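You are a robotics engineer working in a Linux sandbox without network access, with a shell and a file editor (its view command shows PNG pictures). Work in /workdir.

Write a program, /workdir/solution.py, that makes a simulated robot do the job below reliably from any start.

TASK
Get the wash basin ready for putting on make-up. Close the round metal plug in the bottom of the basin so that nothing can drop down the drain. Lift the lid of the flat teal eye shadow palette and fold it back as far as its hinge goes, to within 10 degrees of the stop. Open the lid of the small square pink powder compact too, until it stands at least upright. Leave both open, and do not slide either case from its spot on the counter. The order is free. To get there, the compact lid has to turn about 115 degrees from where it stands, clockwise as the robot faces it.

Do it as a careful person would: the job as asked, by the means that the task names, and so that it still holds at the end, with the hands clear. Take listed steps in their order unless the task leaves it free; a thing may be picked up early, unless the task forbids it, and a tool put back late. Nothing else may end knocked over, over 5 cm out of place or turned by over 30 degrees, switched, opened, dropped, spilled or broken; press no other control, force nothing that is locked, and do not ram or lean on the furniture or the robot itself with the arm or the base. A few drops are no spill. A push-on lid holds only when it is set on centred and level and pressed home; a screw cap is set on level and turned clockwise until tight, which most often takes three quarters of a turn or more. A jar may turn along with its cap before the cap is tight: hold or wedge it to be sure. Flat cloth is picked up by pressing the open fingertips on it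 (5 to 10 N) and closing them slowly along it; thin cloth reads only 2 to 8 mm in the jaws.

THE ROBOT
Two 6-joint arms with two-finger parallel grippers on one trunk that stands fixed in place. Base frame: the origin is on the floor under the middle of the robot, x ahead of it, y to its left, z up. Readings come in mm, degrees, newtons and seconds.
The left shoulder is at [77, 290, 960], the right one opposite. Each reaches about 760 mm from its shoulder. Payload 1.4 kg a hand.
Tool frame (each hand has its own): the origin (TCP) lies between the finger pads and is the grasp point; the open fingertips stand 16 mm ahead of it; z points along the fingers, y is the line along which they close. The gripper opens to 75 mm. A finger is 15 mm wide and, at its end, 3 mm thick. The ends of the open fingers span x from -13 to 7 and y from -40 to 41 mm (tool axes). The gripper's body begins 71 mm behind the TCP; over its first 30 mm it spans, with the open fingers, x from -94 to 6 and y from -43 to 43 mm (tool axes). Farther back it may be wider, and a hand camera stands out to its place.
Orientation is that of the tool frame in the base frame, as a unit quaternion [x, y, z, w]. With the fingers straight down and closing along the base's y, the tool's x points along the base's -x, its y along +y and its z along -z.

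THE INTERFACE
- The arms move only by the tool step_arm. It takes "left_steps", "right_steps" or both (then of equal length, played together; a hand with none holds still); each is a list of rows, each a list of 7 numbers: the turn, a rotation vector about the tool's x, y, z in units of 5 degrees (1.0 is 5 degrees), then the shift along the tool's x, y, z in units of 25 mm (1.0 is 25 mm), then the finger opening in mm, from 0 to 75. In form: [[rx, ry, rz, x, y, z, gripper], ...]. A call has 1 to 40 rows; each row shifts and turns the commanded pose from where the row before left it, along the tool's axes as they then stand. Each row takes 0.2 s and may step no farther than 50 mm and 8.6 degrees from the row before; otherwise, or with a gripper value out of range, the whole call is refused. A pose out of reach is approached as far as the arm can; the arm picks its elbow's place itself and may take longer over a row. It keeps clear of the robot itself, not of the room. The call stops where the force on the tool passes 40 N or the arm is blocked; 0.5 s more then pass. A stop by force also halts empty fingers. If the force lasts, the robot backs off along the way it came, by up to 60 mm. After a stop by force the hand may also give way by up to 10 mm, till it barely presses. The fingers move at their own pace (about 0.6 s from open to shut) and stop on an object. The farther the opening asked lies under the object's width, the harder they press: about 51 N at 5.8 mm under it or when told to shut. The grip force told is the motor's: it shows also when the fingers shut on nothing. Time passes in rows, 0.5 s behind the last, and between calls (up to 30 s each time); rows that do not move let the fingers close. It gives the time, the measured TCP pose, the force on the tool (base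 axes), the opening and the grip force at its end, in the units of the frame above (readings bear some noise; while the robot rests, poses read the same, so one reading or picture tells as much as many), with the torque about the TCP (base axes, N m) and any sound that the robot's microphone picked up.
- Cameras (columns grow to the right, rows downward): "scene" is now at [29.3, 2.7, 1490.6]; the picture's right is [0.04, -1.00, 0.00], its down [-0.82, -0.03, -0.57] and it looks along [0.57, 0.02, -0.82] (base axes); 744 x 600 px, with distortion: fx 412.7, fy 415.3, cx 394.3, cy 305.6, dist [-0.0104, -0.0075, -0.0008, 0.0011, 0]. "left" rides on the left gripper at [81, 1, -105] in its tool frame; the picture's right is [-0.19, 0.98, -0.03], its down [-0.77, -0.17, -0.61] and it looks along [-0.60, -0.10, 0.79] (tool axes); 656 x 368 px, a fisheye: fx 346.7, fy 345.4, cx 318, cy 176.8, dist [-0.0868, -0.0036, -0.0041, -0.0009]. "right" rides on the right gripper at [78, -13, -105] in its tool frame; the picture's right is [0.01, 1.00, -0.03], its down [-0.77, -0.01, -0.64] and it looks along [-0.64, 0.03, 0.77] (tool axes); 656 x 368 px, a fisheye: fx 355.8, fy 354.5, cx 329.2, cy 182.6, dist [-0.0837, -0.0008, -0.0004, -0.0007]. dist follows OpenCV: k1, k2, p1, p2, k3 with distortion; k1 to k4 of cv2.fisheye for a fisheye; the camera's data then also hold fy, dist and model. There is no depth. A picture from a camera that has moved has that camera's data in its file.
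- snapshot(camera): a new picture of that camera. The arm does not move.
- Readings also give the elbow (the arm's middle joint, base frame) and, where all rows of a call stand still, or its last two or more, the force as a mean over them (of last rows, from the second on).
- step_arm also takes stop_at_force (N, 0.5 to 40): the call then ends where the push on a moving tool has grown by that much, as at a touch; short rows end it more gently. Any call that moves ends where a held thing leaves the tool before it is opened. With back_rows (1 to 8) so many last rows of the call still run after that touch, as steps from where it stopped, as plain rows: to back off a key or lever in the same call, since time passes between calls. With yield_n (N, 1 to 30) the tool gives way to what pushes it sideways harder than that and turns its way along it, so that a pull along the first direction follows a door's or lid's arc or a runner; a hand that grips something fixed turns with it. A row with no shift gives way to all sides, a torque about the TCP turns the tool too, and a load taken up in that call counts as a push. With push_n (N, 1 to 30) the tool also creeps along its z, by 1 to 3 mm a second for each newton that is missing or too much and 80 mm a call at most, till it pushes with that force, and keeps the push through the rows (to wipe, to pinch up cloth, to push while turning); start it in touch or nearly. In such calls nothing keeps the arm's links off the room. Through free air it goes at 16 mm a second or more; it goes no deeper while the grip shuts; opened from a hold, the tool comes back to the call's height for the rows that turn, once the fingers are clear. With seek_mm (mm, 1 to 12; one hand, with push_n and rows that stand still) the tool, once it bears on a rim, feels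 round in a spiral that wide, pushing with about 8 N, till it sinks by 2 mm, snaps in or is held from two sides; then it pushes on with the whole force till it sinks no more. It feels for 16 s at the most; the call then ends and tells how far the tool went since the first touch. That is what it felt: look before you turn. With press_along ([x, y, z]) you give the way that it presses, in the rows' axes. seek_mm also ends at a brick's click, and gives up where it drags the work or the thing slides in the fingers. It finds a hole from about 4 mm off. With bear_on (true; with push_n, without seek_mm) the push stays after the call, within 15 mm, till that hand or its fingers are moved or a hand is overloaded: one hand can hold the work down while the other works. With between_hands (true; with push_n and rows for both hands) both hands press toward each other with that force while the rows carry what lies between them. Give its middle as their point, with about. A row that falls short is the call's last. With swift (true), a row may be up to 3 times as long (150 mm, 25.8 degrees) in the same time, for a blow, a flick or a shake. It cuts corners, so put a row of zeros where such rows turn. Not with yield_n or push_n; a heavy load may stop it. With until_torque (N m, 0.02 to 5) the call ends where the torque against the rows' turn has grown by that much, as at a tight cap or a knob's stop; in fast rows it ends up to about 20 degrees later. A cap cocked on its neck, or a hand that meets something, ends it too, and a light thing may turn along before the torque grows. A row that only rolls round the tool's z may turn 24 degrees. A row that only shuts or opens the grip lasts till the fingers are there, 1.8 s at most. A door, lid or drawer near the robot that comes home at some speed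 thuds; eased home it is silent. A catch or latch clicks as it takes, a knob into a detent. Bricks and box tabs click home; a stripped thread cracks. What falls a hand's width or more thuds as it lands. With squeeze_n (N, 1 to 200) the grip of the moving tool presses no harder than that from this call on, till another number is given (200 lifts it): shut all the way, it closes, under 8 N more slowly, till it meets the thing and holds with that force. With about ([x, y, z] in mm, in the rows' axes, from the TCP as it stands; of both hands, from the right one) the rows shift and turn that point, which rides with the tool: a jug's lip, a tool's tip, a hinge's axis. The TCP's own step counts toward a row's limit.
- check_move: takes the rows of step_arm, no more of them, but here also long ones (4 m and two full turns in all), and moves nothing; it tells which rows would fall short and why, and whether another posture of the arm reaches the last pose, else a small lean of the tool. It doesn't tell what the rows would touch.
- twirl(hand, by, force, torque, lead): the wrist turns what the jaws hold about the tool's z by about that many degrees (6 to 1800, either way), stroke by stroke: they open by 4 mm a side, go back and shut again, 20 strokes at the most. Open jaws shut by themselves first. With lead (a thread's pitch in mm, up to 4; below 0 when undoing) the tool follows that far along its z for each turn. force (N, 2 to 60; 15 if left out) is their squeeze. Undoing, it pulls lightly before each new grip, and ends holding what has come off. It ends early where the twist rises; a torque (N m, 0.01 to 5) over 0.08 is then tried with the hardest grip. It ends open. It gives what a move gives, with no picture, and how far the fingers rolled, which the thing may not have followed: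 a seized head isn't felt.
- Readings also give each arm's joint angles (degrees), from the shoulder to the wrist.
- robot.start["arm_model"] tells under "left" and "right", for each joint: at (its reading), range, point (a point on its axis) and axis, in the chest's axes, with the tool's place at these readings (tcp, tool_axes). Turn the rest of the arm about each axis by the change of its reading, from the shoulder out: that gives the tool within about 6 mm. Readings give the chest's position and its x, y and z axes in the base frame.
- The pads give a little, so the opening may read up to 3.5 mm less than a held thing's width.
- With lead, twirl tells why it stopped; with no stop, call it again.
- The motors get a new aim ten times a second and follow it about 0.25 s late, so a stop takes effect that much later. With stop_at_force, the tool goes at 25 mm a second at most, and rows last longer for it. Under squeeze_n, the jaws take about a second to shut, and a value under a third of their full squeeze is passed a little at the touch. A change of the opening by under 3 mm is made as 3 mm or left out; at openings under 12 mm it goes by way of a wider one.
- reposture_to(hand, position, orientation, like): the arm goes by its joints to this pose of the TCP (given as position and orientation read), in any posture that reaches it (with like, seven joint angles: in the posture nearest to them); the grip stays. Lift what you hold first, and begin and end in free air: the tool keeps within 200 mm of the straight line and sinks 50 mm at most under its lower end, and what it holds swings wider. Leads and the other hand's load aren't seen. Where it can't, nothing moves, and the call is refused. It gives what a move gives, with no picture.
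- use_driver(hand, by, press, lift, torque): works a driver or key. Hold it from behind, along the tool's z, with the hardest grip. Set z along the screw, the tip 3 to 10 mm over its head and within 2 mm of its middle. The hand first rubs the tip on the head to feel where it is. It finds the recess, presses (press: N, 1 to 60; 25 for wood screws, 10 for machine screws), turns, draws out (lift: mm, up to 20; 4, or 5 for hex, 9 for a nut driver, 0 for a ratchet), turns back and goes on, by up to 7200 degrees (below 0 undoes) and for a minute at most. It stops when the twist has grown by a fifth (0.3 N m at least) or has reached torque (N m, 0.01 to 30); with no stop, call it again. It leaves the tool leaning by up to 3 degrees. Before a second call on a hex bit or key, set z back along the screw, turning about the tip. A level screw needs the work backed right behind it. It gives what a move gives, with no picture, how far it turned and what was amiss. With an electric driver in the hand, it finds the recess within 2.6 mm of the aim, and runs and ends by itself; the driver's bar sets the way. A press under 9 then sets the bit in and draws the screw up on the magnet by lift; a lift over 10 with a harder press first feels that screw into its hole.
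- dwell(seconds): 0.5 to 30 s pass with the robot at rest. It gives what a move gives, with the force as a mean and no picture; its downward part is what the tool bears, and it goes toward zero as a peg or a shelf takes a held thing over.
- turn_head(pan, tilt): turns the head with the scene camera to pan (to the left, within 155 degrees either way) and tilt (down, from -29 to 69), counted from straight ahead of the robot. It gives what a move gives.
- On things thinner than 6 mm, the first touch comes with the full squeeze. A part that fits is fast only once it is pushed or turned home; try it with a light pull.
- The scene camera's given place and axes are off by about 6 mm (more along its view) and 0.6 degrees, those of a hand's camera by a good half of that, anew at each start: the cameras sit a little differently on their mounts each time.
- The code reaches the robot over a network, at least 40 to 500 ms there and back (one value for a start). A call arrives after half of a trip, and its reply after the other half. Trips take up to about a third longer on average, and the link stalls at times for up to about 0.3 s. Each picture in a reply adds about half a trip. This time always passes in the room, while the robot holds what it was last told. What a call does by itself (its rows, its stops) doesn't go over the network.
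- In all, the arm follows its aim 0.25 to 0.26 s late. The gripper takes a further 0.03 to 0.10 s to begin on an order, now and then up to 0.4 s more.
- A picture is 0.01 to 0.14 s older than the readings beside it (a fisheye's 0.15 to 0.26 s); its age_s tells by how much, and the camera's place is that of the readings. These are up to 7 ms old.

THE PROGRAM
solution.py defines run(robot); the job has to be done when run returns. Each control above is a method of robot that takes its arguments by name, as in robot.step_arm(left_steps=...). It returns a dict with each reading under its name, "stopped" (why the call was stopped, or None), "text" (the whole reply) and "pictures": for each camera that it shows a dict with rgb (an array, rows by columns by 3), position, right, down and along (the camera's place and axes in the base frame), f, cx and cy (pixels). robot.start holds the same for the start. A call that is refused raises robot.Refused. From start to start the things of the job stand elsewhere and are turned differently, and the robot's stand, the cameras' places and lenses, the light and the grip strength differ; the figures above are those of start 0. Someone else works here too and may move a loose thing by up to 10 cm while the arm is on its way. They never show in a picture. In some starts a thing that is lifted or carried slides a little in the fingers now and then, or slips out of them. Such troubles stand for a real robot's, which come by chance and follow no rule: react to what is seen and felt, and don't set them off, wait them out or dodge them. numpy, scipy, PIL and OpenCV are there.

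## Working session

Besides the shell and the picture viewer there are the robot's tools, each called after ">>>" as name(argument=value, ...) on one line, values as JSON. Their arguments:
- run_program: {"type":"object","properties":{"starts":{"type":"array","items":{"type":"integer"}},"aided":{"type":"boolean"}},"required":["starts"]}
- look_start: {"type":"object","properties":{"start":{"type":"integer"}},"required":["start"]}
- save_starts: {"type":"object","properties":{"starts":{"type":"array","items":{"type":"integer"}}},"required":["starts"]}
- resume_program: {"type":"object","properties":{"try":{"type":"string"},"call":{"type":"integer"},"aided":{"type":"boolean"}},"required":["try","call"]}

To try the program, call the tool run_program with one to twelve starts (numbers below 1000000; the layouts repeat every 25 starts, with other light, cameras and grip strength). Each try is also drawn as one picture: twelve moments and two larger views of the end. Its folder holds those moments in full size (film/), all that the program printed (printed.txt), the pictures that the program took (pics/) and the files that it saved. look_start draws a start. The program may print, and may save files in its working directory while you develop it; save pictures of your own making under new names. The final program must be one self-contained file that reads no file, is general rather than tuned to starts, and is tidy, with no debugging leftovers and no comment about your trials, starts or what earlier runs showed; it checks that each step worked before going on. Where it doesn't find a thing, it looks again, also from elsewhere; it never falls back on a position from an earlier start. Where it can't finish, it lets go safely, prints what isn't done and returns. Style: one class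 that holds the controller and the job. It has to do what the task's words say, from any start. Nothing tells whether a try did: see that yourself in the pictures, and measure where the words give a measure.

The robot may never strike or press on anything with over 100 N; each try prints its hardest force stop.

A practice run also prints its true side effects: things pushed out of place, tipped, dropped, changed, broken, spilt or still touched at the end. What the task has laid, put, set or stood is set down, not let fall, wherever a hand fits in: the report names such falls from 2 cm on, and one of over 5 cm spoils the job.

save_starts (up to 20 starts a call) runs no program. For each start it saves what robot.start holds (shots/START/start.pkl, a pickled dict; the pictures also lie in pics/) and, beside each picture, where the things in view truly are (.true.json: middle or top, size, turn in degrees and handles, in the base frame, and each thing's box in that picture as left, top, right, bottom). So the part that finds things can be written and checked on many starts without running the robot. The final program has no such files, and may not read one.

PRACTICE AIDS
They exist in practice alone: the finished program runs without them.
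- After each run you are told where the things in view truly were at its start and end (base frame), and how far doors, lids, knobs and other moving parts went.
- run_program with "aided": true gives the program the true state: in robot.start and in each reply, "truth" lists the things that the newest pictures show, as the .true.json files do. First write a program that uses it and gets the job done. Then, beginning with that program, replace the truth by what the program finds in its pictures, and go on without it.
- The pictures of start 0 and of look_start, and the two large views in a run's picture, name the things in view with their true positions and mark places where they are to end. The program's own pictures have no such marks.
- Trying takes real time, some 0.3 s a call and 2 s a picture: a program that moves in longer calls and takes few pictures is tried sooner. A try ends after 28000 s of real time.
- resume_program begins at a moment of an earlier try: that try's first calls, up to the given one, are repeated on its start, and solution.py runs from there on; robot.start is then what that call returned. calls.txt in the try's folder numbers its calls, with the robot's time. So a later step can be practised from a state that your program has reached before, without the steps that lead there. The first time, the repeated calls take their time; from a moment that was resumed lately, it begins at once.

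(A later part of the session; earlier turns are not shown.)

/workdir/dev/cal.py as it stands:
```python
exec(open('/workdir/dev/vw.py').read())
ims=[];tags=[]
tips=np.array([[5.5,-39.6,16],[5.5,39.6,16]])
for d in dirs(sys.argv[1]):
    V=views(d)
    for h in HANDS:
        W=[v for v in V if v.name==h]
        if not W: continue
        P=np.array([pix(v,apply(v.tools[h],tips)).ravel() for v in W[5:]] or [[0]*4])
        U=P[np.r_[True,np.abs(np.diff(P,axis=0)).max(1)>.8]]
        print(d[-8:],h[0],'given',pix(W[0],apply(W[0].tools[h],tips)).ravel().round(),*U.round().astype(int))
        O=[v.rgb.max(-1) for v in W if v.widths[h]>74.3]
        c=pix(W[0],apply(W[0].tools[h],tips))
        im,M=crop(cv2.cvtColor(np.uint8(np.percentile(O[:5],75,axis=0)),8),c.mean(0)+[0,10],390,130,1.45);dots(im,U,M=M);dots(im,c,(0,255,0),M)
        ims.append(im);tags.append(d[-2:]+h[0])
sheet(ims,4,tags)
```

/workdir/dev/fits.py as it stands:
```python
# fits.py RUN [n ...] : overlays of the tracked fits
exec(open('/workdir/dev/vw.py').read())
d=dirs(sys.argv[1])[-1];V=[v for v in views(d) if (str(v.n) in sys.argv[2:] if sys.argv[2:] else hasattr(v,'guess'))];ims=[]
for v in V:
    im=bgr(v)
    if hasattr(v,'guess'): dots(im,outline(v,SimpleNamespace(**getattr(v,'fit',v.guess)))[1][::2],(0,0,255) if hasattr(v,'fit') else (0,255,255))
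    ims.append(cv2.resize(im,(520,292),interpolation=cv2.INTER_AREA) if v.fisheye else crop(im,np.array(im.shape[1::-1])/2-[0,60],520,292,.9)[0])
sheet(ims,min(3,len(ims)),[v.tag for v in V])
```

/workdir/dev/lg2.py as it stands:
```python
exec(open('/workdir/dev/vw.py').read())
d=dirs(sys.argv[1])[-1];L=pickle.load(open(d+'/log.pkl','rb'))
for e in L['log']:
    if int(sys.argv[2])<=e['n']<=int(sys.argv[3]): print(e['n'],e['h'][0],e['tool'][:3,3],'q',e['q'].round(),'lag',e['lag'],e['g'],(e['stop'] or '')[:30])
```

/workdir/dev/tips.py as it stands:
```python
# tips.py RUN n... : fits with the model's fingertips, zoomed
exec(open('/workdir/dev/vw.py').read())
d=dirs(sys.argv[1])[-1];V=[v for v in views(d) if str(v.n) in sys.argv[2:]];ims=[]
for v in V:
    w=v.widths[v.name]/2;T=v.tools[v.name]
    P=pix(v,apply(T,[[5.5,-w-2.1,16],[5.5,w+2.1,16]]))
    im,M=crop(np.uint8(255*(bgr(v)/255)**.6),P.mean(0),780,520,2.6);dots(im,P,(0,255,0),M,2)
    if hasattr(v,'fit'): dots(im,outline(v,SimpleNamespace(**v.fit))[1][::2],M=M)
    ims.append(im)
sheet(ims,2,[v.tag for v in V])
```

>>> run_program(starts=[0,2,4,6,7,10], aided=true)

```text
start 0: the program ran to its end; ended at 548 s after 292 calls; force stops 0; side effects: none; picture: runs/069_start0/film.png
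truly, at the start (base frame, mm): basin stopper middle [588.0, -122.0, 700.0], slid to 14.0 (shut 0.0, open 14.0); compact lid middle [731.0, 101.0, 814.0], turned to -0.0 degrees (shut 0.0, open 115.0); compact lid middle [321.0, -78.0, 814.0], turned to -0.0 degrees (shut 0.0, open 115.0); powder compact middle [321.0, -77.0, 803.0], turned 6.0 degrees; soap pump middle [504.0, -322.0, 972.0], slid to -0.0 (shut 0.0, open 12.0); soap bottle middle [500.0, -328.0, 875.0], turned -155.0 degrees; small rubber duck middle [571.0, -343.0, 1058.0], turned -171.0 degrees; bath soap box middle [526.0, -393.0, 1054.0], turned -141.0 degrees; tip-out tray middle [490.0, 59.0, 664.0], turned to -0.0 degrees (shut 0.0, open 40.0); cold basin tap middle [621.0, -293.0, 846.0], turned to 0.0 degrees (shut 0.0, open 120.0); toothbrush middle [619.0, -344.0, 1129.0], turned -51.0 degrees; drain lift rod middle [674.0, -271.0, 869.0], slid to -0.0 (shut 0.0, open 20.0); hot basin tap middle [706.0, -223.0, 846.0], turned to 0.0 degrees (shut 0.0, open 120.0)
truly, at the end (base frame, mm): basin stopper middle [588.0, -122.0, 686.0], slid to 0.0 (shut 0.0, open 14.0); compact lid middle [740.0, 93.0, 814.0], turned to -0.0 degrees (shut 0.0, open 115.0); compact lid middle [314.0, -37.0, 839.0], turned to 102.8 degrees (shut 0.0, open 115.0); toothbrush middle [619.0, -344.0, 1129.0], turned -51.0 degrees; bathroom light switch middle [672.0, 297.0, 1202.0], turned to 50.0 degrees (shut 0.0, open 50.0); small rubber duck middle [571.0, -343.0, 1058.0], turned -171.0 degrees; bath soap box middle [526.0, -393.0, 1054.0], turned -141.0 degrees; fan switch middle [705.0, 257.0, 1193.0], turned to -0.0 degrees (shut 0.0, open 50.0); right mirror door middle [490.0, -367.0, 1728.0],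 slid to 0.0 (shut 0.0, open 225.0); soap pump middle [504.0, -322.0, 972.0], slid to -0.0 (shut 0.0, open 12.0)
truly, parts that move: basin stopper slides from 0 (shut) to 14 (open) mm: 14 at the start, -0 to 14 on the way, 0 at the end; compact lid turns from 0 (shut) to 115 (open) degrees: -0 at the start, -0 to -0 on the way, -0 at the end; compact lid turns from 0 (shut) to 115 (open) degrees: -0 at the start, -0 to -0 on the way, -0 at the end; soap pump slides from 0 (shut) to 12 (open) mm: -0 at the start, -0 to -0 on the way, -0 at the end; tip-out tray turns from 0 (shut) to 40 (open) degrees: -0 at the start, -0 to -0 on the way, -0 at the end; cold basin tap turns from 0 (shut) to 120 (open) degrees: 0 at the start, 0 to 0 on the way, 0 at the end; drain lift rod slides from 0 (shut) to 20 (open) mm: -0 at the start, -0 to 20 on the way, 20 at the end; hot basin tap turns from 0 (shut) to 120 (open) degrees: 0 at the start, 0 to 0 on the way, 0 at the end

start 2: the program ran to its end; ended at 550 s after 329 calls; force stops 0; side effects: none; picture: runs/069_start2/film.png
truly, at the start (base frame, mm): basin stopper middle [694.0, 194.0, 711.0], slid to 14.0 (shut 0.0, open 14.0); compact lid middle [591.0, 437.0, 824.0], turned to -0.0 degrees (shut 0.0, open 115.0); compact lid middle [527.0, -69.0, 824.0], turned to -0.0 degrees (shut 0.0, open 115.0); bathroom light switch middle [392.0, 496.0, 1213.0], turned to 50.0 degrees (shut 0.0, open 50.0); powder compact middle [527.0, -69.0, 814.0], turned 74.0 degrees; fan switch middle [444.0, 501.0, 1204.0], turned to -0.0 degrees (shut 0.0, open 50.0); tip-out tray middle [489.0, 213.0, 675.0], turned to -0.0 degrees (shut 0.0, open 40.0); eye shadow palette middle [591.0, 436.0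, 815.0], turned -127.0 degrees
truly, at the end (base frame, mm): basin stopper middle [694.0, 194.0, 697.0], slid to 0.0 (shut 0.0, open 14.0); compact lid middle [632.0, 412.0, 852.0], turned to 115.0 degrees (shut 0.0, open 115.0); compact lid middle [486.0, -56.0, 845.0], turned to 114.9 degrees (shut 0.0, open 115.0); bathroom light switch middle [392.0, 496.0, 1213.0], turned to 50.0 degrees (shut 0.0, open 50.0); fan switch middle [444.0, 501.0, 1204.0], turned to -0.0 degrees (shut 0.0, open 50.0)
truly, parts that move: basin stopper slides from 0 (shut) to 14 (open) mm: 14 at the start, -0 to 14 on the way, 0 at the end; compact lid turns from 0 (shut) to 115 (open) degrees: -0 at the start, -0 to -0 on the way, -0 at the end; compact lid turns from 0 (shut) to 115 (open) degrees: -0 at the start, -0 to 114.9 on the way, 114.9 at the end; bathroom light switch turns from 0 (shut) to 50 (open) degrees: 50 at the start, 50 to 50 on the way, 50 at the end; fan switch turns from 0 (shut) to 50 (open) degrees: -0 at the start, -0 to -0 on the way, -0 at the end; tip-out tray turns from 0 (shut) to 40 (open) degrees: -0 at the start, -0 to -0 on the way, -0 at the end; compact lid turns from 0 (shut) to 115 (open) degrees: -0 at the start, -0 to -0 on the way, -0 at the end; cold basin tap turns from 0 (shut) to 120 (open) degrees: 0 at the start, 0 to 0 on the way, 0 at the end

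start 4: the program ran to its end; ended at 580 s after 325 calls; force stops 0; side effects: compact tipped; compact was pushed out of place; picture: runs/069_start4/film.png
truly, at the start (base frame, mm): basin stopper middle [586.0, -1.0, 710.0], slid to 14.0 (shut 0.0, open 14.0); compact lid middle [631.0, 307.0, 824.0], turned to -0.0 degrees (shut 0.0, open 115.0); compact lid middle [320.0, -63.0, 822.0], turned to -0.0 degrees (shut 0.0, open 115.0); body lotion pump middle [171.0, -654.0, 954.0], slid to -0.0 (shut 0.0, open 12.0); framed picture middle [230.0, -708.0, 930.0], turned -130.0 degrees; body lotion bottle middle [179.0, -653.0, 849.0], turned -142.0 degrees; sprayer trigger middle [316.0, -438.0, 695.0], turned to -0.0 degrees (shut 0.0, open 9.0); bidet sprayer middle [349.0, -453.0, 674.0], turned 140.0 degrees; flush lever middle [193.0, -456.0, 695.0], turned to -0.0 degrees (shut 0.0, open 32.0); bath soap box middle [573.0, -279.0, 1065.0], turned -130.0 degrees; soap pump middle [527.0, -197.0, 982.0], slid to -0.0 (shut 0.0, open 12.0); soap bottle middle [524.0, -204.0, 885.0], turned -150.0 degrees; powder compact middle [320.0, -62.0, 813.0], turned -5.0 degrees; tip-out tray middle [458.0, 160.0, 675.0], turned to -0.0 degrees (shut 0.0, open 40.0); tank lid middle [166.0, -664.0, 748.0], turned 140.0 degrees; eye shadow palette middle [631.0, 307.0, 814.0], turned 149.0 degrees
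truly, at the end (base frame, mm): basin stopper middle [586.0, -1.0, 696.0], slid to -0.0 (shut 0.0, open 14.0); compact lid middle [650.0, 329.0, 824.0], turned to -0.0 degrees (shut 0.0, open 115.0); compact lid middle [291.0, -37.0, 824.0], turned to 115.0 degrees (shut 0.0, open 115.0); bathroom light switch middle [594.0, 426.0, 1212.0], turned to 50.0 degrees (shut 0.0, open 50.0); fan switch middle [634.0, 392.0, 1203.0], turned to -0.0 degrees (shut 0.0, open 50.0); toothbrush middle [656.0, -214.0, 1140.0], turned -40.0 degrees; bath soap box middle [573.0, -279.0, 1065.0], turned -130.0 degrees; small rubber duck middle [609.0, -221.0, 1068.0], turned -160.0 degrees; soap pump middle [527.0, -197.0, 982.0], slid to -0.0 (shut 0.0, open 12.0); right mirror door middle [533.0, -259.0, 1738.0], slid to 0.0 (shut 0.0, open 225.0)
truly, parts that move: basin stopper slides from 0 (shut) to 14 (open) mm: 14 at the start, -0 to 14 on the way, -0 at the end; compact lid turns from 0 (shut) to 115 (open) degrees: -0 at the start, -0 to -0 on the way, -0 at the end; compact lid turns from 0 (shut) to 115 (open) degrees: -0 at the start, -0 to -0 on the way, -0 at the end; body lotion pump slides from 0 (shut) to 12 (open) mm: -0 at the start, -0 to -0 on the way, -0 at the end; sprayer trigger turns from 0 (shut) to 9 (open) degrees: -0 at the start, -0 to -0 on the way, -0 at the end; flush lever turns from 0 (shut) to 32 (open) degrees: -0 at the start, -0 to -0 on the way, -0 at the end; soap pump slides from 0 (shut) to 12 (open) mm: -0 at the start, -0 to -0 on the way, -0 at the end; tip-out tray turns from 0 (shut) to 40 (open) degrees: -0 at the start, -0 to -0 on the way, -0 at the end

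start 6: the program ran to its end; ended at 541 s after 338 calls; force stops 0; side effects: none; picture: runs/069_start6/film.png
truly, at the start (base frame, mm): basin stopper middle [532.0, 342.0, 703.0], slid to 14.0 (shut 0.0, open 14.0); compact lid middle [513.0, 607.0, 817.0], turned to -0.0 degrees (shut 0.0, open 115.0); compact lid middle [438.0, 104.0, 816.0], turned to -0.0 degrees (shut 0.0, open 115.0); powder compact middle [438.0, 104.0, 806.0], turned 75.0 degrees; tip-out tray middle [333.0, 392.0, 667.0], turned to -0.0 degrees (shut 0.0, open 40.0); soap pump middle [605.0, 150.0, 974.0], slid to -0.0 (shut 0.0, open 12.0); soap bottle middle [606.0, 143.0, 877.0], turned -113.0 degrees; eye shadow palette middle [513.0, 606.0, 807.0], turned 173.0 degrees; bathroom light switch middle [280.0, 686.0, 1205.0], turned to 50.0 degrees (shut 0.0, open 50.0); fan switch middle [332.0, 683.0, 1195.0], turned to -0.0 degrees (shut 0.0, open 50.0); bath soap box middle [691.0, 113.0, 1057.0], turned -93.0 degrees
truly, at the end (base frame, mm): basin stopper middle [532.0, 342.0, 689.0], slid to 0.0 (shut 0.0, open 14.0); compact lid middle [511.0, 557.0, 846.0], turned to 115.0 degrees (shut 0.0, open 115.0); compact lid middle [399.0, 114.0, 839.0], turned to 114.9 degrees (shut 0.0, open 115.0); toothbrush middle [717.0, 215.0, 1132.0], turned -3.0 degrees; small rubber duck middle [684.0, 180.0, 1060.0], turned -123.0 degrees
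truly, parts that move: basin stopper slides from 0 (shut) to 14 (open) mm: 14 at the start, -0 to 14 on the way, 0 at the end; compact lid turns from 0 (shut) to 115 (open) degrees: -0 at the start, -0 to -0 on the way, -0 at the end; compact lid turns from 0 (shut) to 115 (open) degrees: -0 at the start, -0 to -0 on the way, -0 at the end; tip-out tray turns from 0 (shut) to 40 (open) degrees: -0 at the start, -0 to -0 on the way, -0 at the end; soap pump slides from 0 (shut) to 12 (open) mm: -0 at the start, -0 to -0 on the way, -0 at the end; bathroom light switch turns from 0 (shut) to 50 (open) degrees: 50 at the start, 50 to 50 on the way, 50 at the end; fan switch turns from 0 (shut) to 50 (open) degrees: -0 at the start, -0 to -0 on the way, -0 at the end; cold basin tap turns from 0 (shut) to 120 (open) degrees: 0 at the start, 0 to 0 on the way, 0 at the end

start 7: the program ran to its end; ended at 475 s after 295 calls; force stops 0; side effects: none; picture: runs/069_start7/film.png
truly, at the start (base frame, mm): basin stopper middle [560.0, -61.0, 693.0], slid to 14.0 (shut 0.0, open 14.0); compact lid middle [650.0, 217.0, 804.0], turned to -0.0 degrees (shut 0.0, open 115.0); compact lid middle [348.0, -160.0, 806.0], turned to -0.0 degrees (shut 0.0, open 115.0); soap pump middle [432.0, -236.0, 964.0], slid to -0.0 (shut 0.0, open 12.0); powder compact middle [348.0, -159.0, 796.0], turned 37.0 degrees; soap bottle middle [426.0, -241.0, 867.0], turned -171.0 degrees; bath soap box middle [496.0, -332.0, 1047.0], turned -141.0 degrees; small rubber duck middle [541.0, -282.0, 1050.0], turned -171.0 degrees; cold basin tap middle [591.0, -232.0, 839.0], turned to 0.0 degrees (shut 0.0, open 120.0); tip-out tray middle [464.0, 121.0, 657.0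], turned to -0.0 degrees (shut 0.0, open 40.0); toothbrush middle [589.0, -283.0, 1122.0], turned -51.0 degrees; drain lift rod middle [645.0, -211.0, 861.0], slid to -0.0 (shut 0.0, open 20.0); eye shadow palette middle [650.0, 217.0, 795.0], turned -169.0 degrees; hot basin tap middle [677.0, -163.0, 839.0], turned to 0.0 degrees (shut 0.0, open 120.0); sprayer trigger middle [213.0, -440.0, 677.0], turned to -0.0 degrees (shut 0.0, open 9.0); bidet sprayer middle [243.0, -461.0, 657.0], turned 129.0 degrees
truly, at the end (base frame, mm): basin stopper middle [560.0, -61.0, 679.0], slid to 0.0 (shut 0.0, open 14.0); compact lid middle [659.0, 164.0, 830.0], turned to 115.0 degrees (shut 0.0, open 115.0); compact lid middle [328.0, -134.0, 826.0], turned to 115.0 degrees (shut 0.0, open 115.0); toothbrush middle [589.0, -283.0, 1122.0], turned -51.0 degrees; bath soap box middle [496.0, -332.0, 1047.0], turned -141.0 degrees; small rubber duck middle [541.0, -282.0, 1050.0], turned -171.0 degrees; bathroom light switch middle [647.0, 357.0, 1195.0], turned to 50.0 degrees (shut 0.0, open 50.0); fan switch middle [680.0, 316.0, 1185.0], turned to -0.0 degrees (shut 0.0, open 50.0); right mirror door middle [460.0, -305.0, 1720.0], slid to 0.0 (shut 0.0, open 225.0); soap pump middle [432.0, -236.0, 964.0], slid to -0.0 (shut 0.0, open 12.0)
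truly, parts that move: basin stopper slides from 0 (shut) to 14 (open) mm: 14 at the start, -0 to 14 on the way, 0 at the end; compact lid turns from 0 (shut) to 115 (open) degrees: -0 at the start, -0 to -0 on the way, -0 at the end; compact lid turns from 0 (shut) to 115 (open) degrees: -0 at the start, -0 to -0 on the way, -0 at the end; soap pump slides from 0 (shut) to 12 (open) mm: -0 at the start, -0 to -0 on the way, -0 at the end; cold basin tap turns from 0 (shut) to 120 (open) degrees: 0 at the start, 0 to 0 on the way, 0 at the end; tip-out tray turns from 0 (shut) to 40 (open) degrees: -0 at the start, -0 to -0 on the way, -0 at the end; drain lift rod slides from 0 (shut) to 20 (open) mm: -0 at the start, -0 to 20 on the way, 20 at the end; hot basin tap turns from 0 (shut) to 120 (open) degrees: 0 at the start, 0 to 0 on the way, 0 at the end

start 10: the program ran to its end; ended at 1126 s after 642 calls; force stops 0; side effects: none; picture: runs/069_start10/film.png
truly, at the start (base frame, mm): basin stopper middle [619.0, -71.0, 708.0], slid to 14.0 (shut 0.0, open 14.0); compact lid middle [701.0, 201.0, 820.0], turned to -0.0 degrees (shut 0.0, open 115.0); compact lid middle [364.0, -104.0, 820.0], turned to -0.0 degrees (shut 0.0, open 115.0); powder compact middle [364.0, -104.0, 811.0], turned -133.0 degrees; tip-out tray middle [508.0, 103.0, 672.0], turned to -0.0 degrees (shut 0.0, open 40.0); soap pump middle [589.0, -265.0, 980.0], slid to -0.0 (shut 0.0, open 12.0); soap bottle middle [583.0, -270.0, 882.0], turned -173.0 degrees; bath soap box middle [576.0, -346.0, 1062.0], turned -137.0 degrees; small rubber duck middle [617.0, -292.0, 1066.0], turned -167.0 degrees; eye shadow palette middle [701.0, 201.0, 811.0],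 turned -164.0 degrees
truly, at the end (base frame, mm): basin stopper middle [619.0, -71.0, 694.0], slid to -0.0 (shut 0.0, open 14.0); compact lid middle [720.0, 149.0, 847.0], turned to 114.7 degrees (shut 0.0, open 115.0); compact lid middle [348.0, -58.0, 822.0], turned to 4.0 degrees (shut 0.0, open 115.0); bathroom light switch middle [672.0, 353.0, 1210.0], turned to 50.0 degrees (shut 0.0, open 50.0); fan switch middle [708.0, 315.0, 1201.0], turned to -0.0 degrees (shut 0.0, open 50.0); toothbrush middle [665.0, -290.0, 1137.0], turned -47.0 degrees; right mirror door middle [538.0, -322.0, 1735.0], slid to 0.0 (shut 0.0, open 225.0); bath soap box middle [576.0, -346.0, 1062.0], turned -137.0 degrees; small rubber duck middle [617.0, -292.0, 1066.0], turned -167.0 degrees
truly, parts that move: basin stopper slides from 0 (shut) to 14 (open) mm: 14 at the start, -0 to 14 on the way, -0 at the end; compact lid turns from 0 (shut) to 115 (open) degrees: -0 at the start, -0 to -0 on the way, -0 at the end; compact lid turns from 0 (shut) to 115 (open) degrees: -0 at the start, -0 to -0 on the way, -0 at the end; tip-out tray turns from 0 (shut) to 40 (open) degrees: -0 at the start, -0 to -0 on the way, -0 at the end; soap pump slides from 0 (shut) to 12 (open) mm: -0 at the start, -0 to -0 on the way, -0 at the end; bathroom light switch turns from 0 (shut) to 50 (open) degrees: 50 at the start, 50 to 50 on the way, 50 at the end; fan switch turns from 0 (shut) to 50 (open) degrees: -0 at the start, -0 to -0 on the way, -0 at the end; right mirror door slides from 0 (shut) to 225 (open) mm: 0 at the start, 0 to 0 on the way, 0 at the end
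```

```bash
cd /workdir && dev/tr 069; python dev/cal.py 069 >/dev/null
```

```text
== runs/069_start0 292 547.4 s step_arm
ROOM [-12.    0.4   3. ] 0.2
SETTING (0, 0, 1) 103 8
DOWN compact 103 lid 103 true 102.8 off [-3.  1.  0.] yaw 0.0
Trying again: opening the palette, as the case doesn't come off the counter.
Trying again: opening the palette, as the case doesn't come off the counter.
Not done: opening the palette, as the case doesn't come off the counter.
== runs/069_start10 642 1125.5 s step_arm
ROOM [-6.   5.5 -5. ] 0.6
SETTING (0, 5, -1) 103 18
Trying again, as the compact has slipped from a hand.
Trying again, as the lid doesn't stand as expected.
Trying again, as the compact has slipped from a hand.
Trying again, as the lid doesn't stand as expected.
Trying again, as the right hand has missed the compact.
Trying again, as the right hand has missed the compact.
Trying again, as the right hand has missed the compact.
Trying again, as the right hand has missed the compact.
DOWN compact 3.334310243735211 lid 0 true -0.0 off [-19.  56.  -6.] yaw -8.5
Trying again: opening the compact, as the hands don't get the lid open.
SETTING (0, 0, 1) 119 21
Trying again, as the right hand has missed the compact.
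Trying again, as the right hand has missed the compact.
Trying again, as the right hand has missed the compact.
Trying again, as the right hand has missed the compact.
Trying again, as the right hand has missed the compact.
Trying again, as the right hand has missed the compact.
Trying again, as the right hand has missed the compact.
DOWN compact 60.0 lid 58 true 4.0 off [-23.  59.   0.] yaw 25.4
Trying again: opening the compact, as the hands don't get the lid open.
Not done: opening the compact, as the left hand has missed the compact.
SETTING (np.float64(-49.430641127479355), 60, -1) 119 2
DOWN palette 119 lid 115 true 114.7 off [ 5. -3.  0.] yaw -0.7
== runs/069_start2 329 549.4 s step_arm
ROOM [-5.4 -5.4 -8. ] 0.3
70 TEXT right hand out of reach, approached as far as the arm can: row 1 (row 1: joint 4 at its end (1 is at the shoulder); short by 4.0 mm and 0.0 degrees)
SETTING (0, 0, 1) 119 25
DOWN compact 119 lid 114 true 115.0 off [-19.   4.   0.] yaw 0.6
DOWN compact 115.60982730336987 lid 117 true 114.9 off [0. 0. 0.] yaw -3.6
SETTING (np.float64(23.61967516090803), 65, -1) 119 11
DOWN palette 119 lid 114 true 115.0 off [2. 5. 0.] yaw -3.7
== runs/069_start4 325 580.1 s step_arm
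ROOM [ 0.6 12.6 -7. ] 0.0
SETTING (0, -5, 1) 103 4
Trying again, as the compact has slipped from a hand.
Trying again, as the lid doesn't stand as expected.
Trying again, as the lid doesn't stand as expected.
Trying again, as the lid doesn't stand as expected.
Trying again, as the lid doesn't stand as expected.
Trying again, as the lid doesn't stand as expected.
Trying again, as the lid doesn't stand as expected.
Trying again, as the lid doesn't stand as expected.
DOWN compact 102.49896522324825 lid 117 true 115.0 off [-9. -9. 17.] yaw -55.7
Trying again: opening the compact, as the hands don't get the lid open.
Trying again: opening the compact, as the left camera has lost the compact.
Not done: opening the compact, as the left camera has lost the compact.
Trying again: opening the palette, as the left fingers don't get round the palette.
Trying again: opening the palette, as the left hand has missed the palette.
Not done: opening the palette, as the left hand has missed the palette.
== runs/069_start6 338 541.2 s step_arm
ROOM [10.5 -8.4  0. ] -0.1
SETTING (0, 0, -1) 119 25
DOWN compact 119 lid 117 true 114.9 off [ 6. -2.  0.] yaw -1.1
Trying again: opening the palette, as the case doesn't come off the counter.
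SETTING (0, 5, -1) 119 24
DOWN palette 119 lid 117 true 115.0 off [4. 1. 0.] yaw 0.0
== runs/069_start7 295 474.7 s step_arm
ROOM [ -3.3 -18.4  10. ] 0.1
SETTING (0, 20, 1) 119 23
DOWN compact 119 lid 117 true 115.0 off [ 5. -9.  0.] yaw -0.8
SETTING (0, 50, -1) 119 20
DOWN palette 119 lid 112 true 115.0 off [ 1. -5.  0.] yaw -1.2
```

View /workdir/dev/t.png

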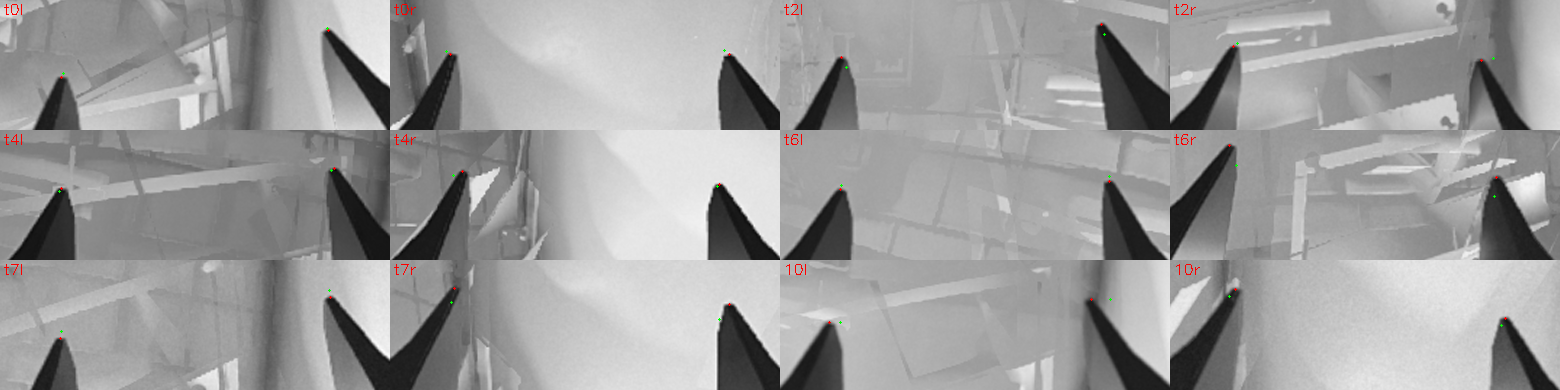

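```bash
cd /workdir && sed -n '/^MARK up/,$p' runs/069_start10/track.txt | sed -n '9,62p' | cut -c1-100; echo; sed -n '/^MARK up/,$p' runs/069_start4/track.txt | sed -n '9,40p' | cut -c1-100
```

```text
79 l sup 0.82 k0.995 L0 [  2.5   0.8 -19.6] y [ 0 57 -2] 74.9 -0.0
81 l sup 0.81 k0.995 L0 [ 1.7 -0.6  6.3] y [ 0 57  1] 74.9 -0.0
84 l sup 0.83 k0.995 L0 [1.7 0.7 7. ] y [ 0 57  7] 58.1 -0.0
87 l sup 0.91 k0.995 L0 [1.6 0.8 8. ] y [ 0 57  9] 58.1 -0.0
90 l sup 0.85 k0.995 L0 [1.6 1.  8.5] y [ 0 57  9] 58.1 -0.0
TAKE compact right [ 0.   2.1 13.4] [-55.9  -2.2 -82.9] score 12
92 r sup 0.94 k0.995 L0 [ 67.8 -15.4  77.3] y [-9 57  1] 74.5 -0.0
94 r sup 0.95 k0.995 L0 [30.   9.1 66.1] y [ 0 57 -2] 74.5 -0.0
96 r sup 0.92 k0.995 L0 [12.9  3.6 48.4] y [ 0 57 -2] 74.5 -0.0
98 r sup 0.95 k0.995 L0 [ 2.6  2.  36. ] y [ 0 57 -2] 74.5 -0.0
100 r sup 0.93 k0.995 L0 [ 2.9  1.3 14.3] y [ 0 57 -1] 74.5 -0.0
103 r sup 0.89 k0.995 L0 [ 2.6  4.5 14.3] y [ 1 57 -2] 61.2 -0.0
Trying again, as the compact has slipped from a hand.
107 l sup 0.70 k0.995 L60 [1.5 0.9 9.7] y [ 0 57  9] 57.8 -0.0
110 l sup 0.66 k0.995 L60 [1.5 1.  9.3] y [ 0 57  9] 57.8 -0.0
TAKE compact right [  0.  -12.5  44.7] [  8.7 -49.8 -86.3] score 28
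112 r sup 0.68 k0.995 L0 [-10.5  -2.  128.9] y [ -8  50 -26] 74.9 -0.0
Trying again, as the lid doesn't stand as expected.
114 l sup 0.88 k0.995 L0 [1.4 1.  9.4] y [ 0 57  8] 57.8 -0.0
117 l sup 0.83 k0.995 L0 [1.4 1.  9.6] y [ 0 57  8] 57.8 -0.0
TAKE compact right [ 0.   2.  11.9] [-29.2  -2.5 -95.6] score 6
119 r sup 0.96 k0.995 L0 [ 30.  -12.4  84.5] y [-7 57 -5] 74.9 -0.0
122 r sup 0.78 k0.995 L0 [-0.7 10.5 68.8] y [ 0 57 -2] 74.9 -0.0
124 r sup 0.77 k0.995 L0 [-1.   3.3 51.3] y [ 1 57 -3] 74.9 -0.0
126 r sup 0.75 k0.995 L0 [-0.3  2.6 33.9] y [ 0 57 -4] 74.9 -0.0
130 r sup 0.79 k0.995 L0 [-3.8  7.4 16.2] y [ 0 57 -5] 74.9 -0.0
133 r sup 0.68 k0.995 L0 [-4.5  3.1 17.6] y [ 0 57 -6] 59.7 -0.0
Trying again, as the compact has slipped from a hand.
137 l sup 0.70 k0.995 L59 [ 1.4  0.9 10.7] y [-1 57  9] 57.8 -0.0
140 l sup 0.79 k0.995 L59 [1.9 1.  9.5] y [-2 56 10] 57.8 -0.0
TAKE compact right [  0.  -12.5  44.7] [  8.7 -49.8 -86.3] score 36
142 r sup 0.69 k0.995 L3 [ -7.1  -5.  133.3] y [-10  49 -27] 74.5 -0.0
Trying again, as the lid doesn't stand as expected.
144 l sup 0.86 k0.995 L0 [1.7 1.1 9.4] y [ 0 57  8] 57.8 -0.0
147 l sup 0.82 k0.995 L0 [1.7 1.1 9.6] y [ 0 57  8] 57.8 -0.0
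TAKE compact right [ 0.   2.  13.7] [-29.2   3.1 -95.6] score 9
149 r sup 0.97 k0.995 L3 [31.3 -9.4 85.5] y [-7 57  1] 74.5 -0.0
151 r sup 0.84 k0.995 L1 [ 0.7  6.2 70.4] y [-1 57  1] 74.5 -0.0
153 r sup 0.82 k0.995 L0 [ 0.4 -1.2 49.1] y [ 0 57  3] 74.5 -0.0
157 r sup 0.78 k0.995 L0 [ 1.7  2.  37.6] y [ 0 57  0] 74.5 -0.0
160 r sup 0.79 k0.995 L0 [ 0.2  3.1 12.5] y [ 0 57  0] 74.5 -0.0
Trying again, as the right hand has missed the compact.
164 l sup 0.84 k0.995 L0 [ 1.2  1.  11. ] y [-1 57  8] 57.8 -0.0
167 l sup 0.79 k0.995 L0 [1.9 1.2 9.9] y [-1 57  8] 57.8 -0.0
TAKE compact right [ 0.   1.9 15.1] [-55.9   2.7 -82.9] score 6
169 r sup 0.93 k0.995 L0 [ 66.6 -18.2  68.1] y [-8 57  4] 74.9 -0.0
171 r sup 0.94 k0.995 L0 [31.6  6.  64.6] y [ 0 57 -2] 74.9 -0.0
173 r sup 0.94 k0.995 L0 [14.9  6.7 51.6] y [ 1 57 -2] 74.9 -0.0
176 r sup 0.95 k0.995 L0 [ 0.5  3.5 36.9] y [ 0 57 -2] 74.9 -0.0
180 r sup 0.90 k0.995 L0 [ 2.  -1.1 12.7] y [ 0 57 -2] 74.9 -0.0
Trying again, as the right hand has missed the compact.
184 l sup 0.80 k0.995 L0 [1.9 1.  9.7] y [ 0 57  7] 57.8 -0.0
187 l sup 0.85 k0.995 L0 [2.  1.1 9.5] y [-1 57  7] 57.8 -0.0
TAKE compact right [ 0.   1.9 15.1] [-55.9   2.7 -82.9] score 17

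83 l sup 0.77 k0.955 L0 [  1.5   0.2 -18.7] y [ 0 57  0] 75.0 0.0
87 l sup 0.88 k0.955 L0 [0.8 1.9 5.4] y [ 0 57 -1] 75.0 0.0
90 l sup 0.84 k0.955 L0 [1. 0. 6.] y [ 0 57 -1] 51.4 0.0
93 l sup 0.92 k0.955 L0 [0.9 0.1 6. ] y [ 0 57  0] 51.4 -0.0
96 l sup 0.93 k0.955 L0 [ 1.  -0.1  5.6] y [ 0 57  0] 51.4 -0.0
TAKE compact right [ 0.   2.  12.7] [-55.9  -2.2 -82.9] score 8
98 r sup 0.97 k0.955 L0 [50.5 -7.4 78. ] y [-6 57  0] 74.5 -0.0
101 r sup 0.97 k0.955 L0 [29.1  8.5 61.7] y [ 2 57 -1] 74.5 -0.0
103 r sup 0.97 k0.955 L0 [13.8 -0.1 48.9] y [ 0 57 -2] 74.5 -0.0
107 r sup 0.97 k0.955 L0 [ 2.7  0.7 36.3] y [ 0 57 -2] 74.5 -0.0
109 r sup 0.88 k0.955 L0 [ 2.7  2.4 12.2] y [ 0 57 -2] 74.5 -0.0
112 r sup 0.87 k0.955 L0 [ 2.2  0.3 12.1] y [ 0 57 -2] 57.3 0.0
Trying again, as the compact has slipped from a hand.
116 l sup 0.66 k0.955 L60 [ 1.1 -0.1  5.8] y [ 0 57 -1] 51.4 103.0
119 l sup 0.78 k0.955 L61 [0.8 0.1 6.5] y [ 0 57 -2] 51.4 102.8
TAKE compact right [  0.  -12.   42.9] [ -8.7 -49.8 -86.3] score 25
121 r sup 0.64 k0.955 L103 [ 53.2   9.8 108.5] y [ -6  50 -27] 75.0 102.7
Trying again, as the lid doesn't stand as expected.
123 l sup 0.72 k0.955 L100 [ 1.1 -0.2  4.6] y [ 0 57  3] 51.4 102.7
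126 l sup 0.70 k0.955 L102 [1.1 0.  5. ] y [ 0 57  4] 51.4 102.6
TAKE compact right [  0.  -37.7  44. ] [ -8.7  23.  -96.9] score 39
128 r sup 0.71 k0.955 L3 [ 65.9 -64.3  72.5] y [ 5 54 17] 75.0 102.5
Trying again, as the lid doesn't stand as expected.
130 l sup 0.81 k0.955 L0 [1.  0.1 5.3] y [ 0 57  1] 51.4 102.5
133 l sup 0.86 k0.955 L0 [1.  0.  5.4] y [ 0 57  0] 51.4 102.4
TAKE compact right [ 0.   1.9 14.1] [-55.9   2.2 -82.9] score 21
135 r sup 0.68 k0.955 L103 [ 47.7 -10.5  78. ] y [-5 57  5] 75.0 102.3
Trying again, as the lid doesn't stand as expected.
137 l sup 0.75 k0.955 L99 [ 0.9 -0.   5.8] y [ 0 57  1] 51.4 102.3
140 l sup 0.73 k0.955 L100 [1.  0.1 5.5] y [ 0 57  2] 51.4 102.2
TAKE compact right [  0.  -37.4  44.1] [ -8.7  22.3 -97.1] score 38
142 r sup 0.70 k0.955 L3 [ 67.3 -64.2  76.9] y [ 4 54 19] 75.0 102.2
```

```bash
cd /workdir && python dev/lg2.py 069_start10 80 86; python dev/lg2.py 069_start10 101 105;python dev/lg2.py 069_start10 158 162; python dev/lg2.py 069_start10 180 181; python dev/lg2.py 069_start4 110 114; python dev/tips.py 069_start10 81 87 103 160; cp dev/t.png dev/t1.png; python dev/fits.py 069_start4 112 121 128 135 119 133;python -c "
import cv2,numpy as np
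a=cv2.imread('/workdir/dev/t1.png');b=cv2.imread('/workdir/dev/t.png');a=cv2.resize(np.hstack([a[:520],a[520:]]),(1560,260),interpolation=3);cv2.imwrite('/workdir/dev/t.png',np.vstack([a,b]))"
```

```text
80 l [ 409.2  -13.6 1206.1] q [ 37.  -4. 129. -56.  63. -66.] lag [ 0.3 -0.1 -0.6  0.   0.2 -0.3] 74.9 
82 l [ 409.5  -13.9 1205.9] q [ 37.  -4. 128. -56.  63. -66.] lag [ 0.3 -0.1 -0.4 -0.3  0.3 -0.3] 58.1 
83 l [ 409.8  -13.5 1206.2] q [ 37.  -4. 128. -56.  63. -66.] lag [ 0.4 -0.1 -0.4 -0.3  0.3 -0.3] 58.1 
85 r [ 423.5  -49.  1192.5] q [ 19.  10.  68.  46.  38. -20.] lag [-0.  -1.2  0.5 -1.1 -0.1 -0.3] 74.5 
86 r [ 404.9 -116.1 1198.5] q [  8.   4.  71.  57.  30. -31.] lag [-0.1 -0.8  0.2  0.1 -0.5 -0.6] 74.5 
101 r [ 435.7  -71.  1047.7] q [ 12.   4. 123. -10.  45.  89.] lag [ 0.4 -0.3 -0.  -1.1  0.3  0.2] 61.9 
102 r [ 435.7  -70.9 1047.9] q [ 12.   4. 123. -10.  45.  89.] lag [ 0.4 -0.3 -0.  -1.1  0.3  0.1] 61.2 
105 r [ 442.6  -81.8 1066.3] q [13. 14. 85. 46. 55. 54.] lag [ 0.3  0.1 -0.2  0.4  0.1 -0.6] 74.9 
158 r [325.6  30.  995.2] q [ 44.  -7. 139. -24.  66. -24.] lag [ 0.6 -0.5  0.2 -0.8  0.3  0.1] 74.5 
159 r [326.6  30.6 996.9] q [ 44.  -7. 138. -24.  66. -24.] lag [ 0.6 -0.5  0.4 -1.   0.3  0.1] 74.5 
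161 r [326.1  31.  996.6] q [ 44.  -7. 138. -24.  66. -24.] lag [ 0.5 -0.5  0.4 -1.1  0.3 -0. ] 65.4 
162 r [326.1  31.1 997.1] q [ 44.  -7. 138. -24.  66. -24.] lag [ 0.5 -0.5  0.4 -1.   0.1 -0. ] 74.9 
181 r [ 408.1  -10.7 1105.7] q [ 20.   5. 115. -10.  40.  94.] lag [ 0.3 -0.3  0.4 -0.8 -0.1 -0. ] 65.4 
110 r [ 357.8 -109.9 1048.3] q [ 11. -21. 140.   1.  55.  88.] lag [ 0.2 -0.1  0.6 -0.7 -0.   0.3] 57.8 
111 r [ 357.9 -109.9 1048.4] q [ 11. -21. 140.   1.  55.  88.] lag [ 0.2 -0.1  0.6 -0.7 -0.   0.3] 57.3 
114 r [ 361.1 -119.5 1060.6] q [ 14.  -8. 106.  47.  65.  59.] lag [ 0.   0.3 -0.   0.2 -0.4 -0.1] 75.0 
```

View /workdir/dev/t.png

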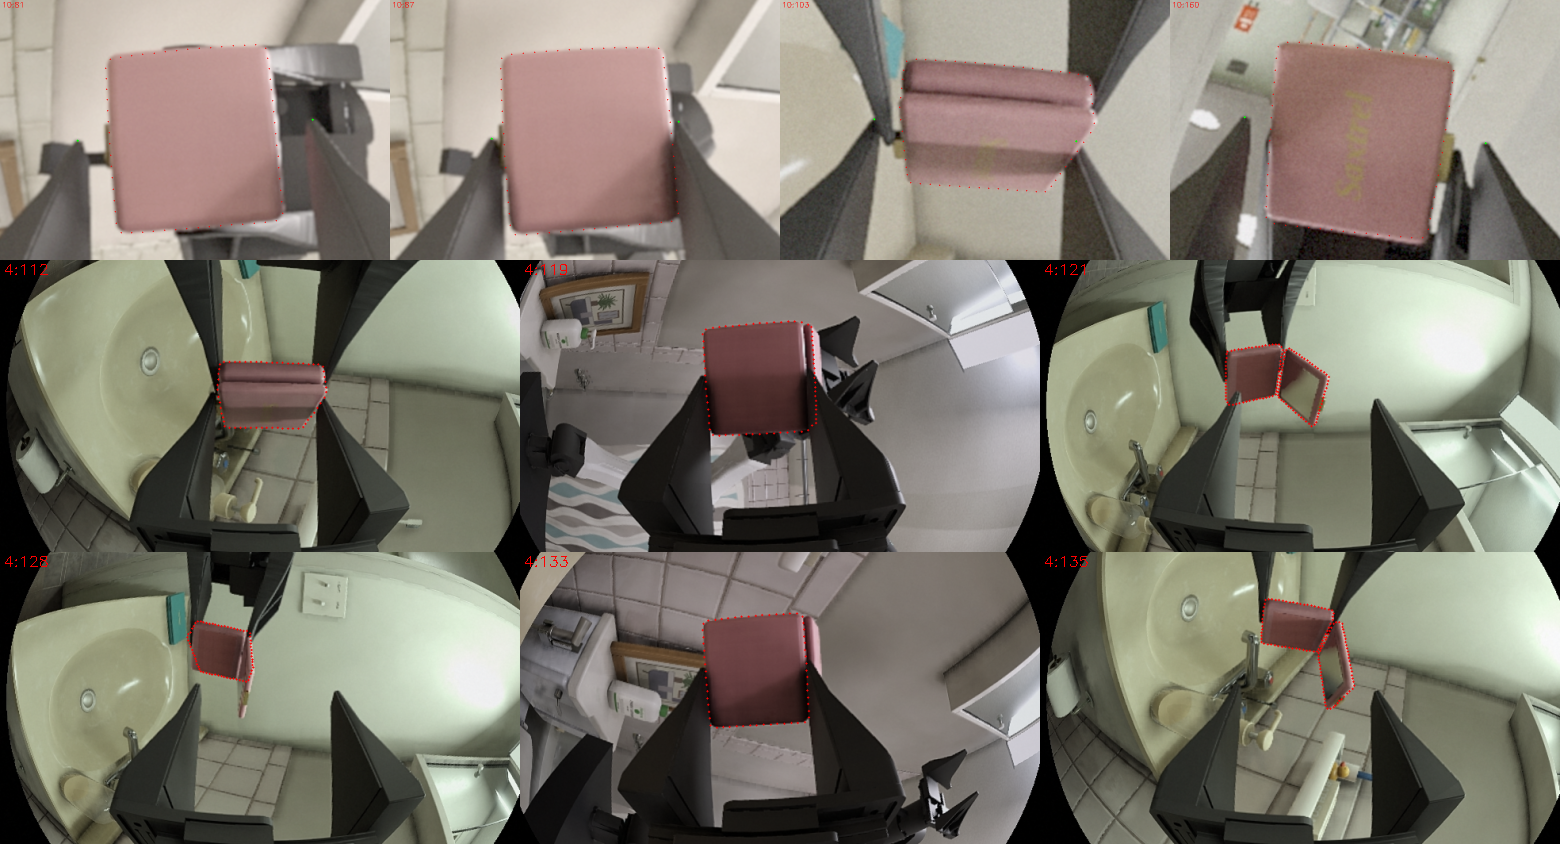

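```bash
cd /workdir && for s in 0 4 6; do sed -n '/^MARK palette/,$p' runs/069_start$s/track.txt | sed -n '2,28p' | cut -c1-90; done
```

```text
171 l sup 0.72 k0.954 L0 [-51.9 -36.3  85. ] y [ 43 -16  34] 74.9 -0.0
TAKE palette left [-52.    0.4  10. ] [ 86.6  -3.5 -49.9] score 0
175 l sup 0.97 k0.954 L0 [-121.8    5.5   78.3] y [ -1  55 -16] 74.9 -0.0
178 l sup 0.88 k0.954 L0 [-106.6    7.6   58. ] y [  0  56 -10] 74.9 -0.0
181 l sup 0.66 k0.954 L0 [-76.    2.4  52.8] y [  0  56 -12] 74.9 -0.0
185 l sup 0.46 k0.954 L0 [-53.7  -0.8  37.1] y [  0  56 -12] 74.9 -0.0
187 l sup 0.72 k0.954 L0 [-60.8   4.7  23.9] y [  0  56 -10] 74.9 -0.0
191 l sup 0.63 k0.954 L0 [-50.5  -0.4  24.2] y [  0  56 -11] 74.9 -0.0
194 l sup 0.82 k0.954 L0 [-56.7  -2.    5.1] y [ 3 57 -5] 74.9 -0.0
197 l sup 0.82 k0.954 L0 [-54.    2.    9.6] y [ 2 57 -4] 74.9 -0.0
200 l sup 0.85 k1.004 L0 [-68.2  -2.3   4.6] y [ 2 57 -5] 69.9 -0.0
Trying again: opening the palette, as the case doesn't come off the counter.
MARK palette 208 393.9
211 l sup 0.77 k0.950 L0 [ 23.1  97.1 117.7] y [ 27 -33  38] 74.9 -0.0
TAKE palette right [-51.8   0.4   9.9] [ 86.6  -3.5 -49.9] score -27
215 r sup 0.95 k0.950 L0 [-117.     5.4   59.4] y [ -1  56 -11] 74.5 -0.0
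218 r sup 0.93 k0.950 L0 [-106.2    4.9   61. ] y [  0  56 -11] 74.5 -0.0
221 r sup 0.69 k0.950 L0 [-75.6   5.   55.4] y [  0  56 -11] 74.5 -0.0
225 r sup 0.54 k0.950 L0 [-56.8   5.6  31.8] y [  0  56 -11] 74.5 -0.0
229 r sup 0.67 k0.950 L0 [-58.4   2.9  14.5] y [  2  56 -11] 74.5 -0.0
233 r sup 0.80 k0.950 L0 [-55.7  -0.4  18.8] y [  0  56 -11] 74.5 -0.0
235 r sup 0.68 k0.950 L0 [-58.7  -1.    9.7] y [ 1 57 -4] 74.5 -0.0
239 r sup 0.83 k0.950 L0 [-55.4   0.5   9.3] y [ 2 57 -4] 74.5 -0.0
242 r sup 0.86 k0.999 L0 [-65.8   0.9   9.2] y [ 3 57 -4] 69.2 -0.0
Trying again: opening the palette, as the case doesn't come off the counter.
MARK palette 250 470.6
253 l sup 0.84 k0.951 L0 [-75.3   0.9  78.7] y [ 23 -34  40] 74.9 -0.0
190 l sup 0.63 k1.069 L0 [ 31.1 -46.   86.1] y [ 50  22 -18] 75.0 -0.0
TAKE palette left [-59.5  -0.4  12.2] [ 86.6   3.5 -49.9] score -2
194 l sup 0.87 k1.069 L0 [-124.5    8.6   61.2] y [-1 56 10] 75.0 -0.0
196 l sup 0.96 k1.069 L0 [-112.    -9.2   62.4] y [ 0 56 11] 75.0 -0.0
198 l sup 0.71 k1.069 L0 [-81.7  -6.   52.7] y [ 0 56 11] 75.0 -0.0
201 l sup 0.53 k1.069 L0 [-60.   -5.6  41.5] y [-1 56 11] 75.0 -0.0
204 l sup 0.82 k1.069 L0 [-62.9  -7.4  23.7] y [ 1 56 10] 75.0 -0.0
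208 l sup 0.91 k1.069 L0 [-57.5  -1.8  26.8] y [-1 56 11] 75.0 -0.0
212 l sup 0.76 k1.069 L0 [-58.6  -1.6  20.8] y [ 2 57  5] 75.0 -0.0
216 l sup 0.54 k1.069 L0 [-58.5  -3.5  39.7] y [ 0 56 10] 75.0 -0.0
220 l sup 0.58 k1.069 L0 [-57.   -3.6  26.3] y [-1 56 11] 75.0 -0.0
224 l sup 0.83 k1.069 L0 [-60.9  -3.5  25.3] y [-1 56 12] 75.0 -0.0
228 l sup 0.81 k1.069 L0 [-56.8  -0.6  21.5] y [ 0 57  5] 75.0 -0.0
232 l sup 0.60 k1.069 L0 [-56.4  -3.4  40.1] y [-1 56 11] 75.0 -0.0
234 l sup 0.88 k1.069 L0 [-56.3  -5.9  25.1] y [ 0 56 11] 75.0 -0.0
238 l sup 0.83 k1.069 L0 [-58.7  -1.9  26.2] y [ 0 56 12] 75.0 -0.0
242 l sup 0.84 k1.069 L0 [-57.5  -0.4  21.2] y [ 0 57  5] 75.0 -0.0
246 l sup 0.59 k1.069 L0 [-58.3  -4.   39.3] y [ 0 56 11] 75.0 -0.0
250 l sup 0.88 k1.069 L0 [-58.3  -4.9  24.5] y [-1 56 11] 75.0 -0.0
254 l sup 0.86 k1.069 L0 [-60.6  -1.8  25.9] y [-1 56 12] 75.0 -0.0
Trying again: opening the palette, as the left fingers don't get round the palette.
MARK palette 258 468.4
261 l sup 0.70 k1.070 L0 [ 50.7 -30.7  81. ] y [ 35  38 -26] 75.0 -0.0
TAKE palette left [-59.6  -1.   14.3] [ 78.8   8.6 -61. ] score -49
265 l sup 0.97 k1.070 L0 [-109.7   10.1   61.5] y [-1 56 10] 75.0 -0.0
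267 l sup 0.97 k1.070 L0 [-104.6  -10.3   64.5] y [ 0 56 11] 75.0 -0.0
269 l sup 0.97 k1.070 L0 [-77.   -6.1  52.5] y [ 0 56 11] 75.0 -0.0
162 l sup 0.93 k0.965 L0 [ 22.4 -12.   84.2] y [ 42  34 -18] 74.5 -0.0
TAKE palette left [36.  -0.9 12.1] [ 64.3  10.7 -75.9] score -13
166 l sup 0.98 k0.965 L0 [-57.1 -17.1  75.6] y [-1 56 11] 74.5 -0.0
168 l sup 0.97 k0.965 L0 [-59.9  -6.9  62.9] y [ 0 56 11] 74.5 -0.0
170 l sup 1.00 k0.965 L0 [-7.6  0.4 51. ] y [ 0 56 12] 74.5 -0.0
173 l sup 0.91 k0.965 L0 [32.3 -0.5 36.8] y [ 0 56 11] 74.5 -0.0
175 l sup 0.70 k0.965 L0 [33.9  0.2 22.3] y [ 0 56 11] 74.5 -0.0
179 l sup 0.63 k0.965 L0 [34.9  0.8 22.4] y [ 1 56 12] 74.5 -0.0
183 l sup 0.44 k0.965 L0 [28.3 -1.5  8.8] y [ 2 57  8] 74.5 -0.0
187 l sup 0.47 k0.965 L0 [33.6  0.4 11.9] y [ 0 56 11] 74.5 -0.0
190 l sup 0.51 k1.004 L0 [28.6 -0.9 13.6] y [-1 56 10] 69.7 -0.0
Trying again: opening the palette, as the case doesn't come off the counter.
MARK palette 198 314.0
201 l sup 0.92 k0.964 L0 [-21.6  14.1  82.8] y [44 32 18] 75.0 -0.0
TAKE palette left [36.  -0.9 12.1] [ 64.3  10.7 -75.9] score -33
205 l sup 1.00 k0.964 L0 [-55.3 -21.3  70. ] y [ 0 56 10] 75.0 -0.0
207 l sup 1.00 k0.964 L0 [-57.8  -8.9  66.1] y [ 0 56 11] 75.0 -0.0
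209 l sup 0.99 k0.964 L0 [-9.4  0.1 49.6] y [ 0 56 11] 75.0 -0.0
211 l sup 0.87 k0.964 L0 [33.6  1.  37.5] y [ 0 56 11] 75.0 -0.0
213 l sup 0.61 k0.964 L0 [33.  -0.  21.4] y [ 0 56 11] 75.0 -0.0
217 l sup 0.57 k0.964 L0 [33.9  1.2 21.1] y [ 0 56 11] 75.0 -0.0
221 l sup 0.41 k0.964 L0 [34.9 -1.  11.8] y [ 1 57  8] 75.0 -0.0
223 l sup 0.41 k0.964 L0 [35.1 -1.3 11.5] y [ 1 57  8] 75.0 -0.0
226 l sup 0.44 k0.999 L0 [30.6 -0.4 12.9] y [ 0 57  7] 69.3 -0.0
MARK up229 229 363.0
SETTING (0, 5, -1) 119 24
231 l sup 0.53 k0.999 L0 [30.  -0.4 12.8] y [ 0 57  7] 69.3 -0.0
```

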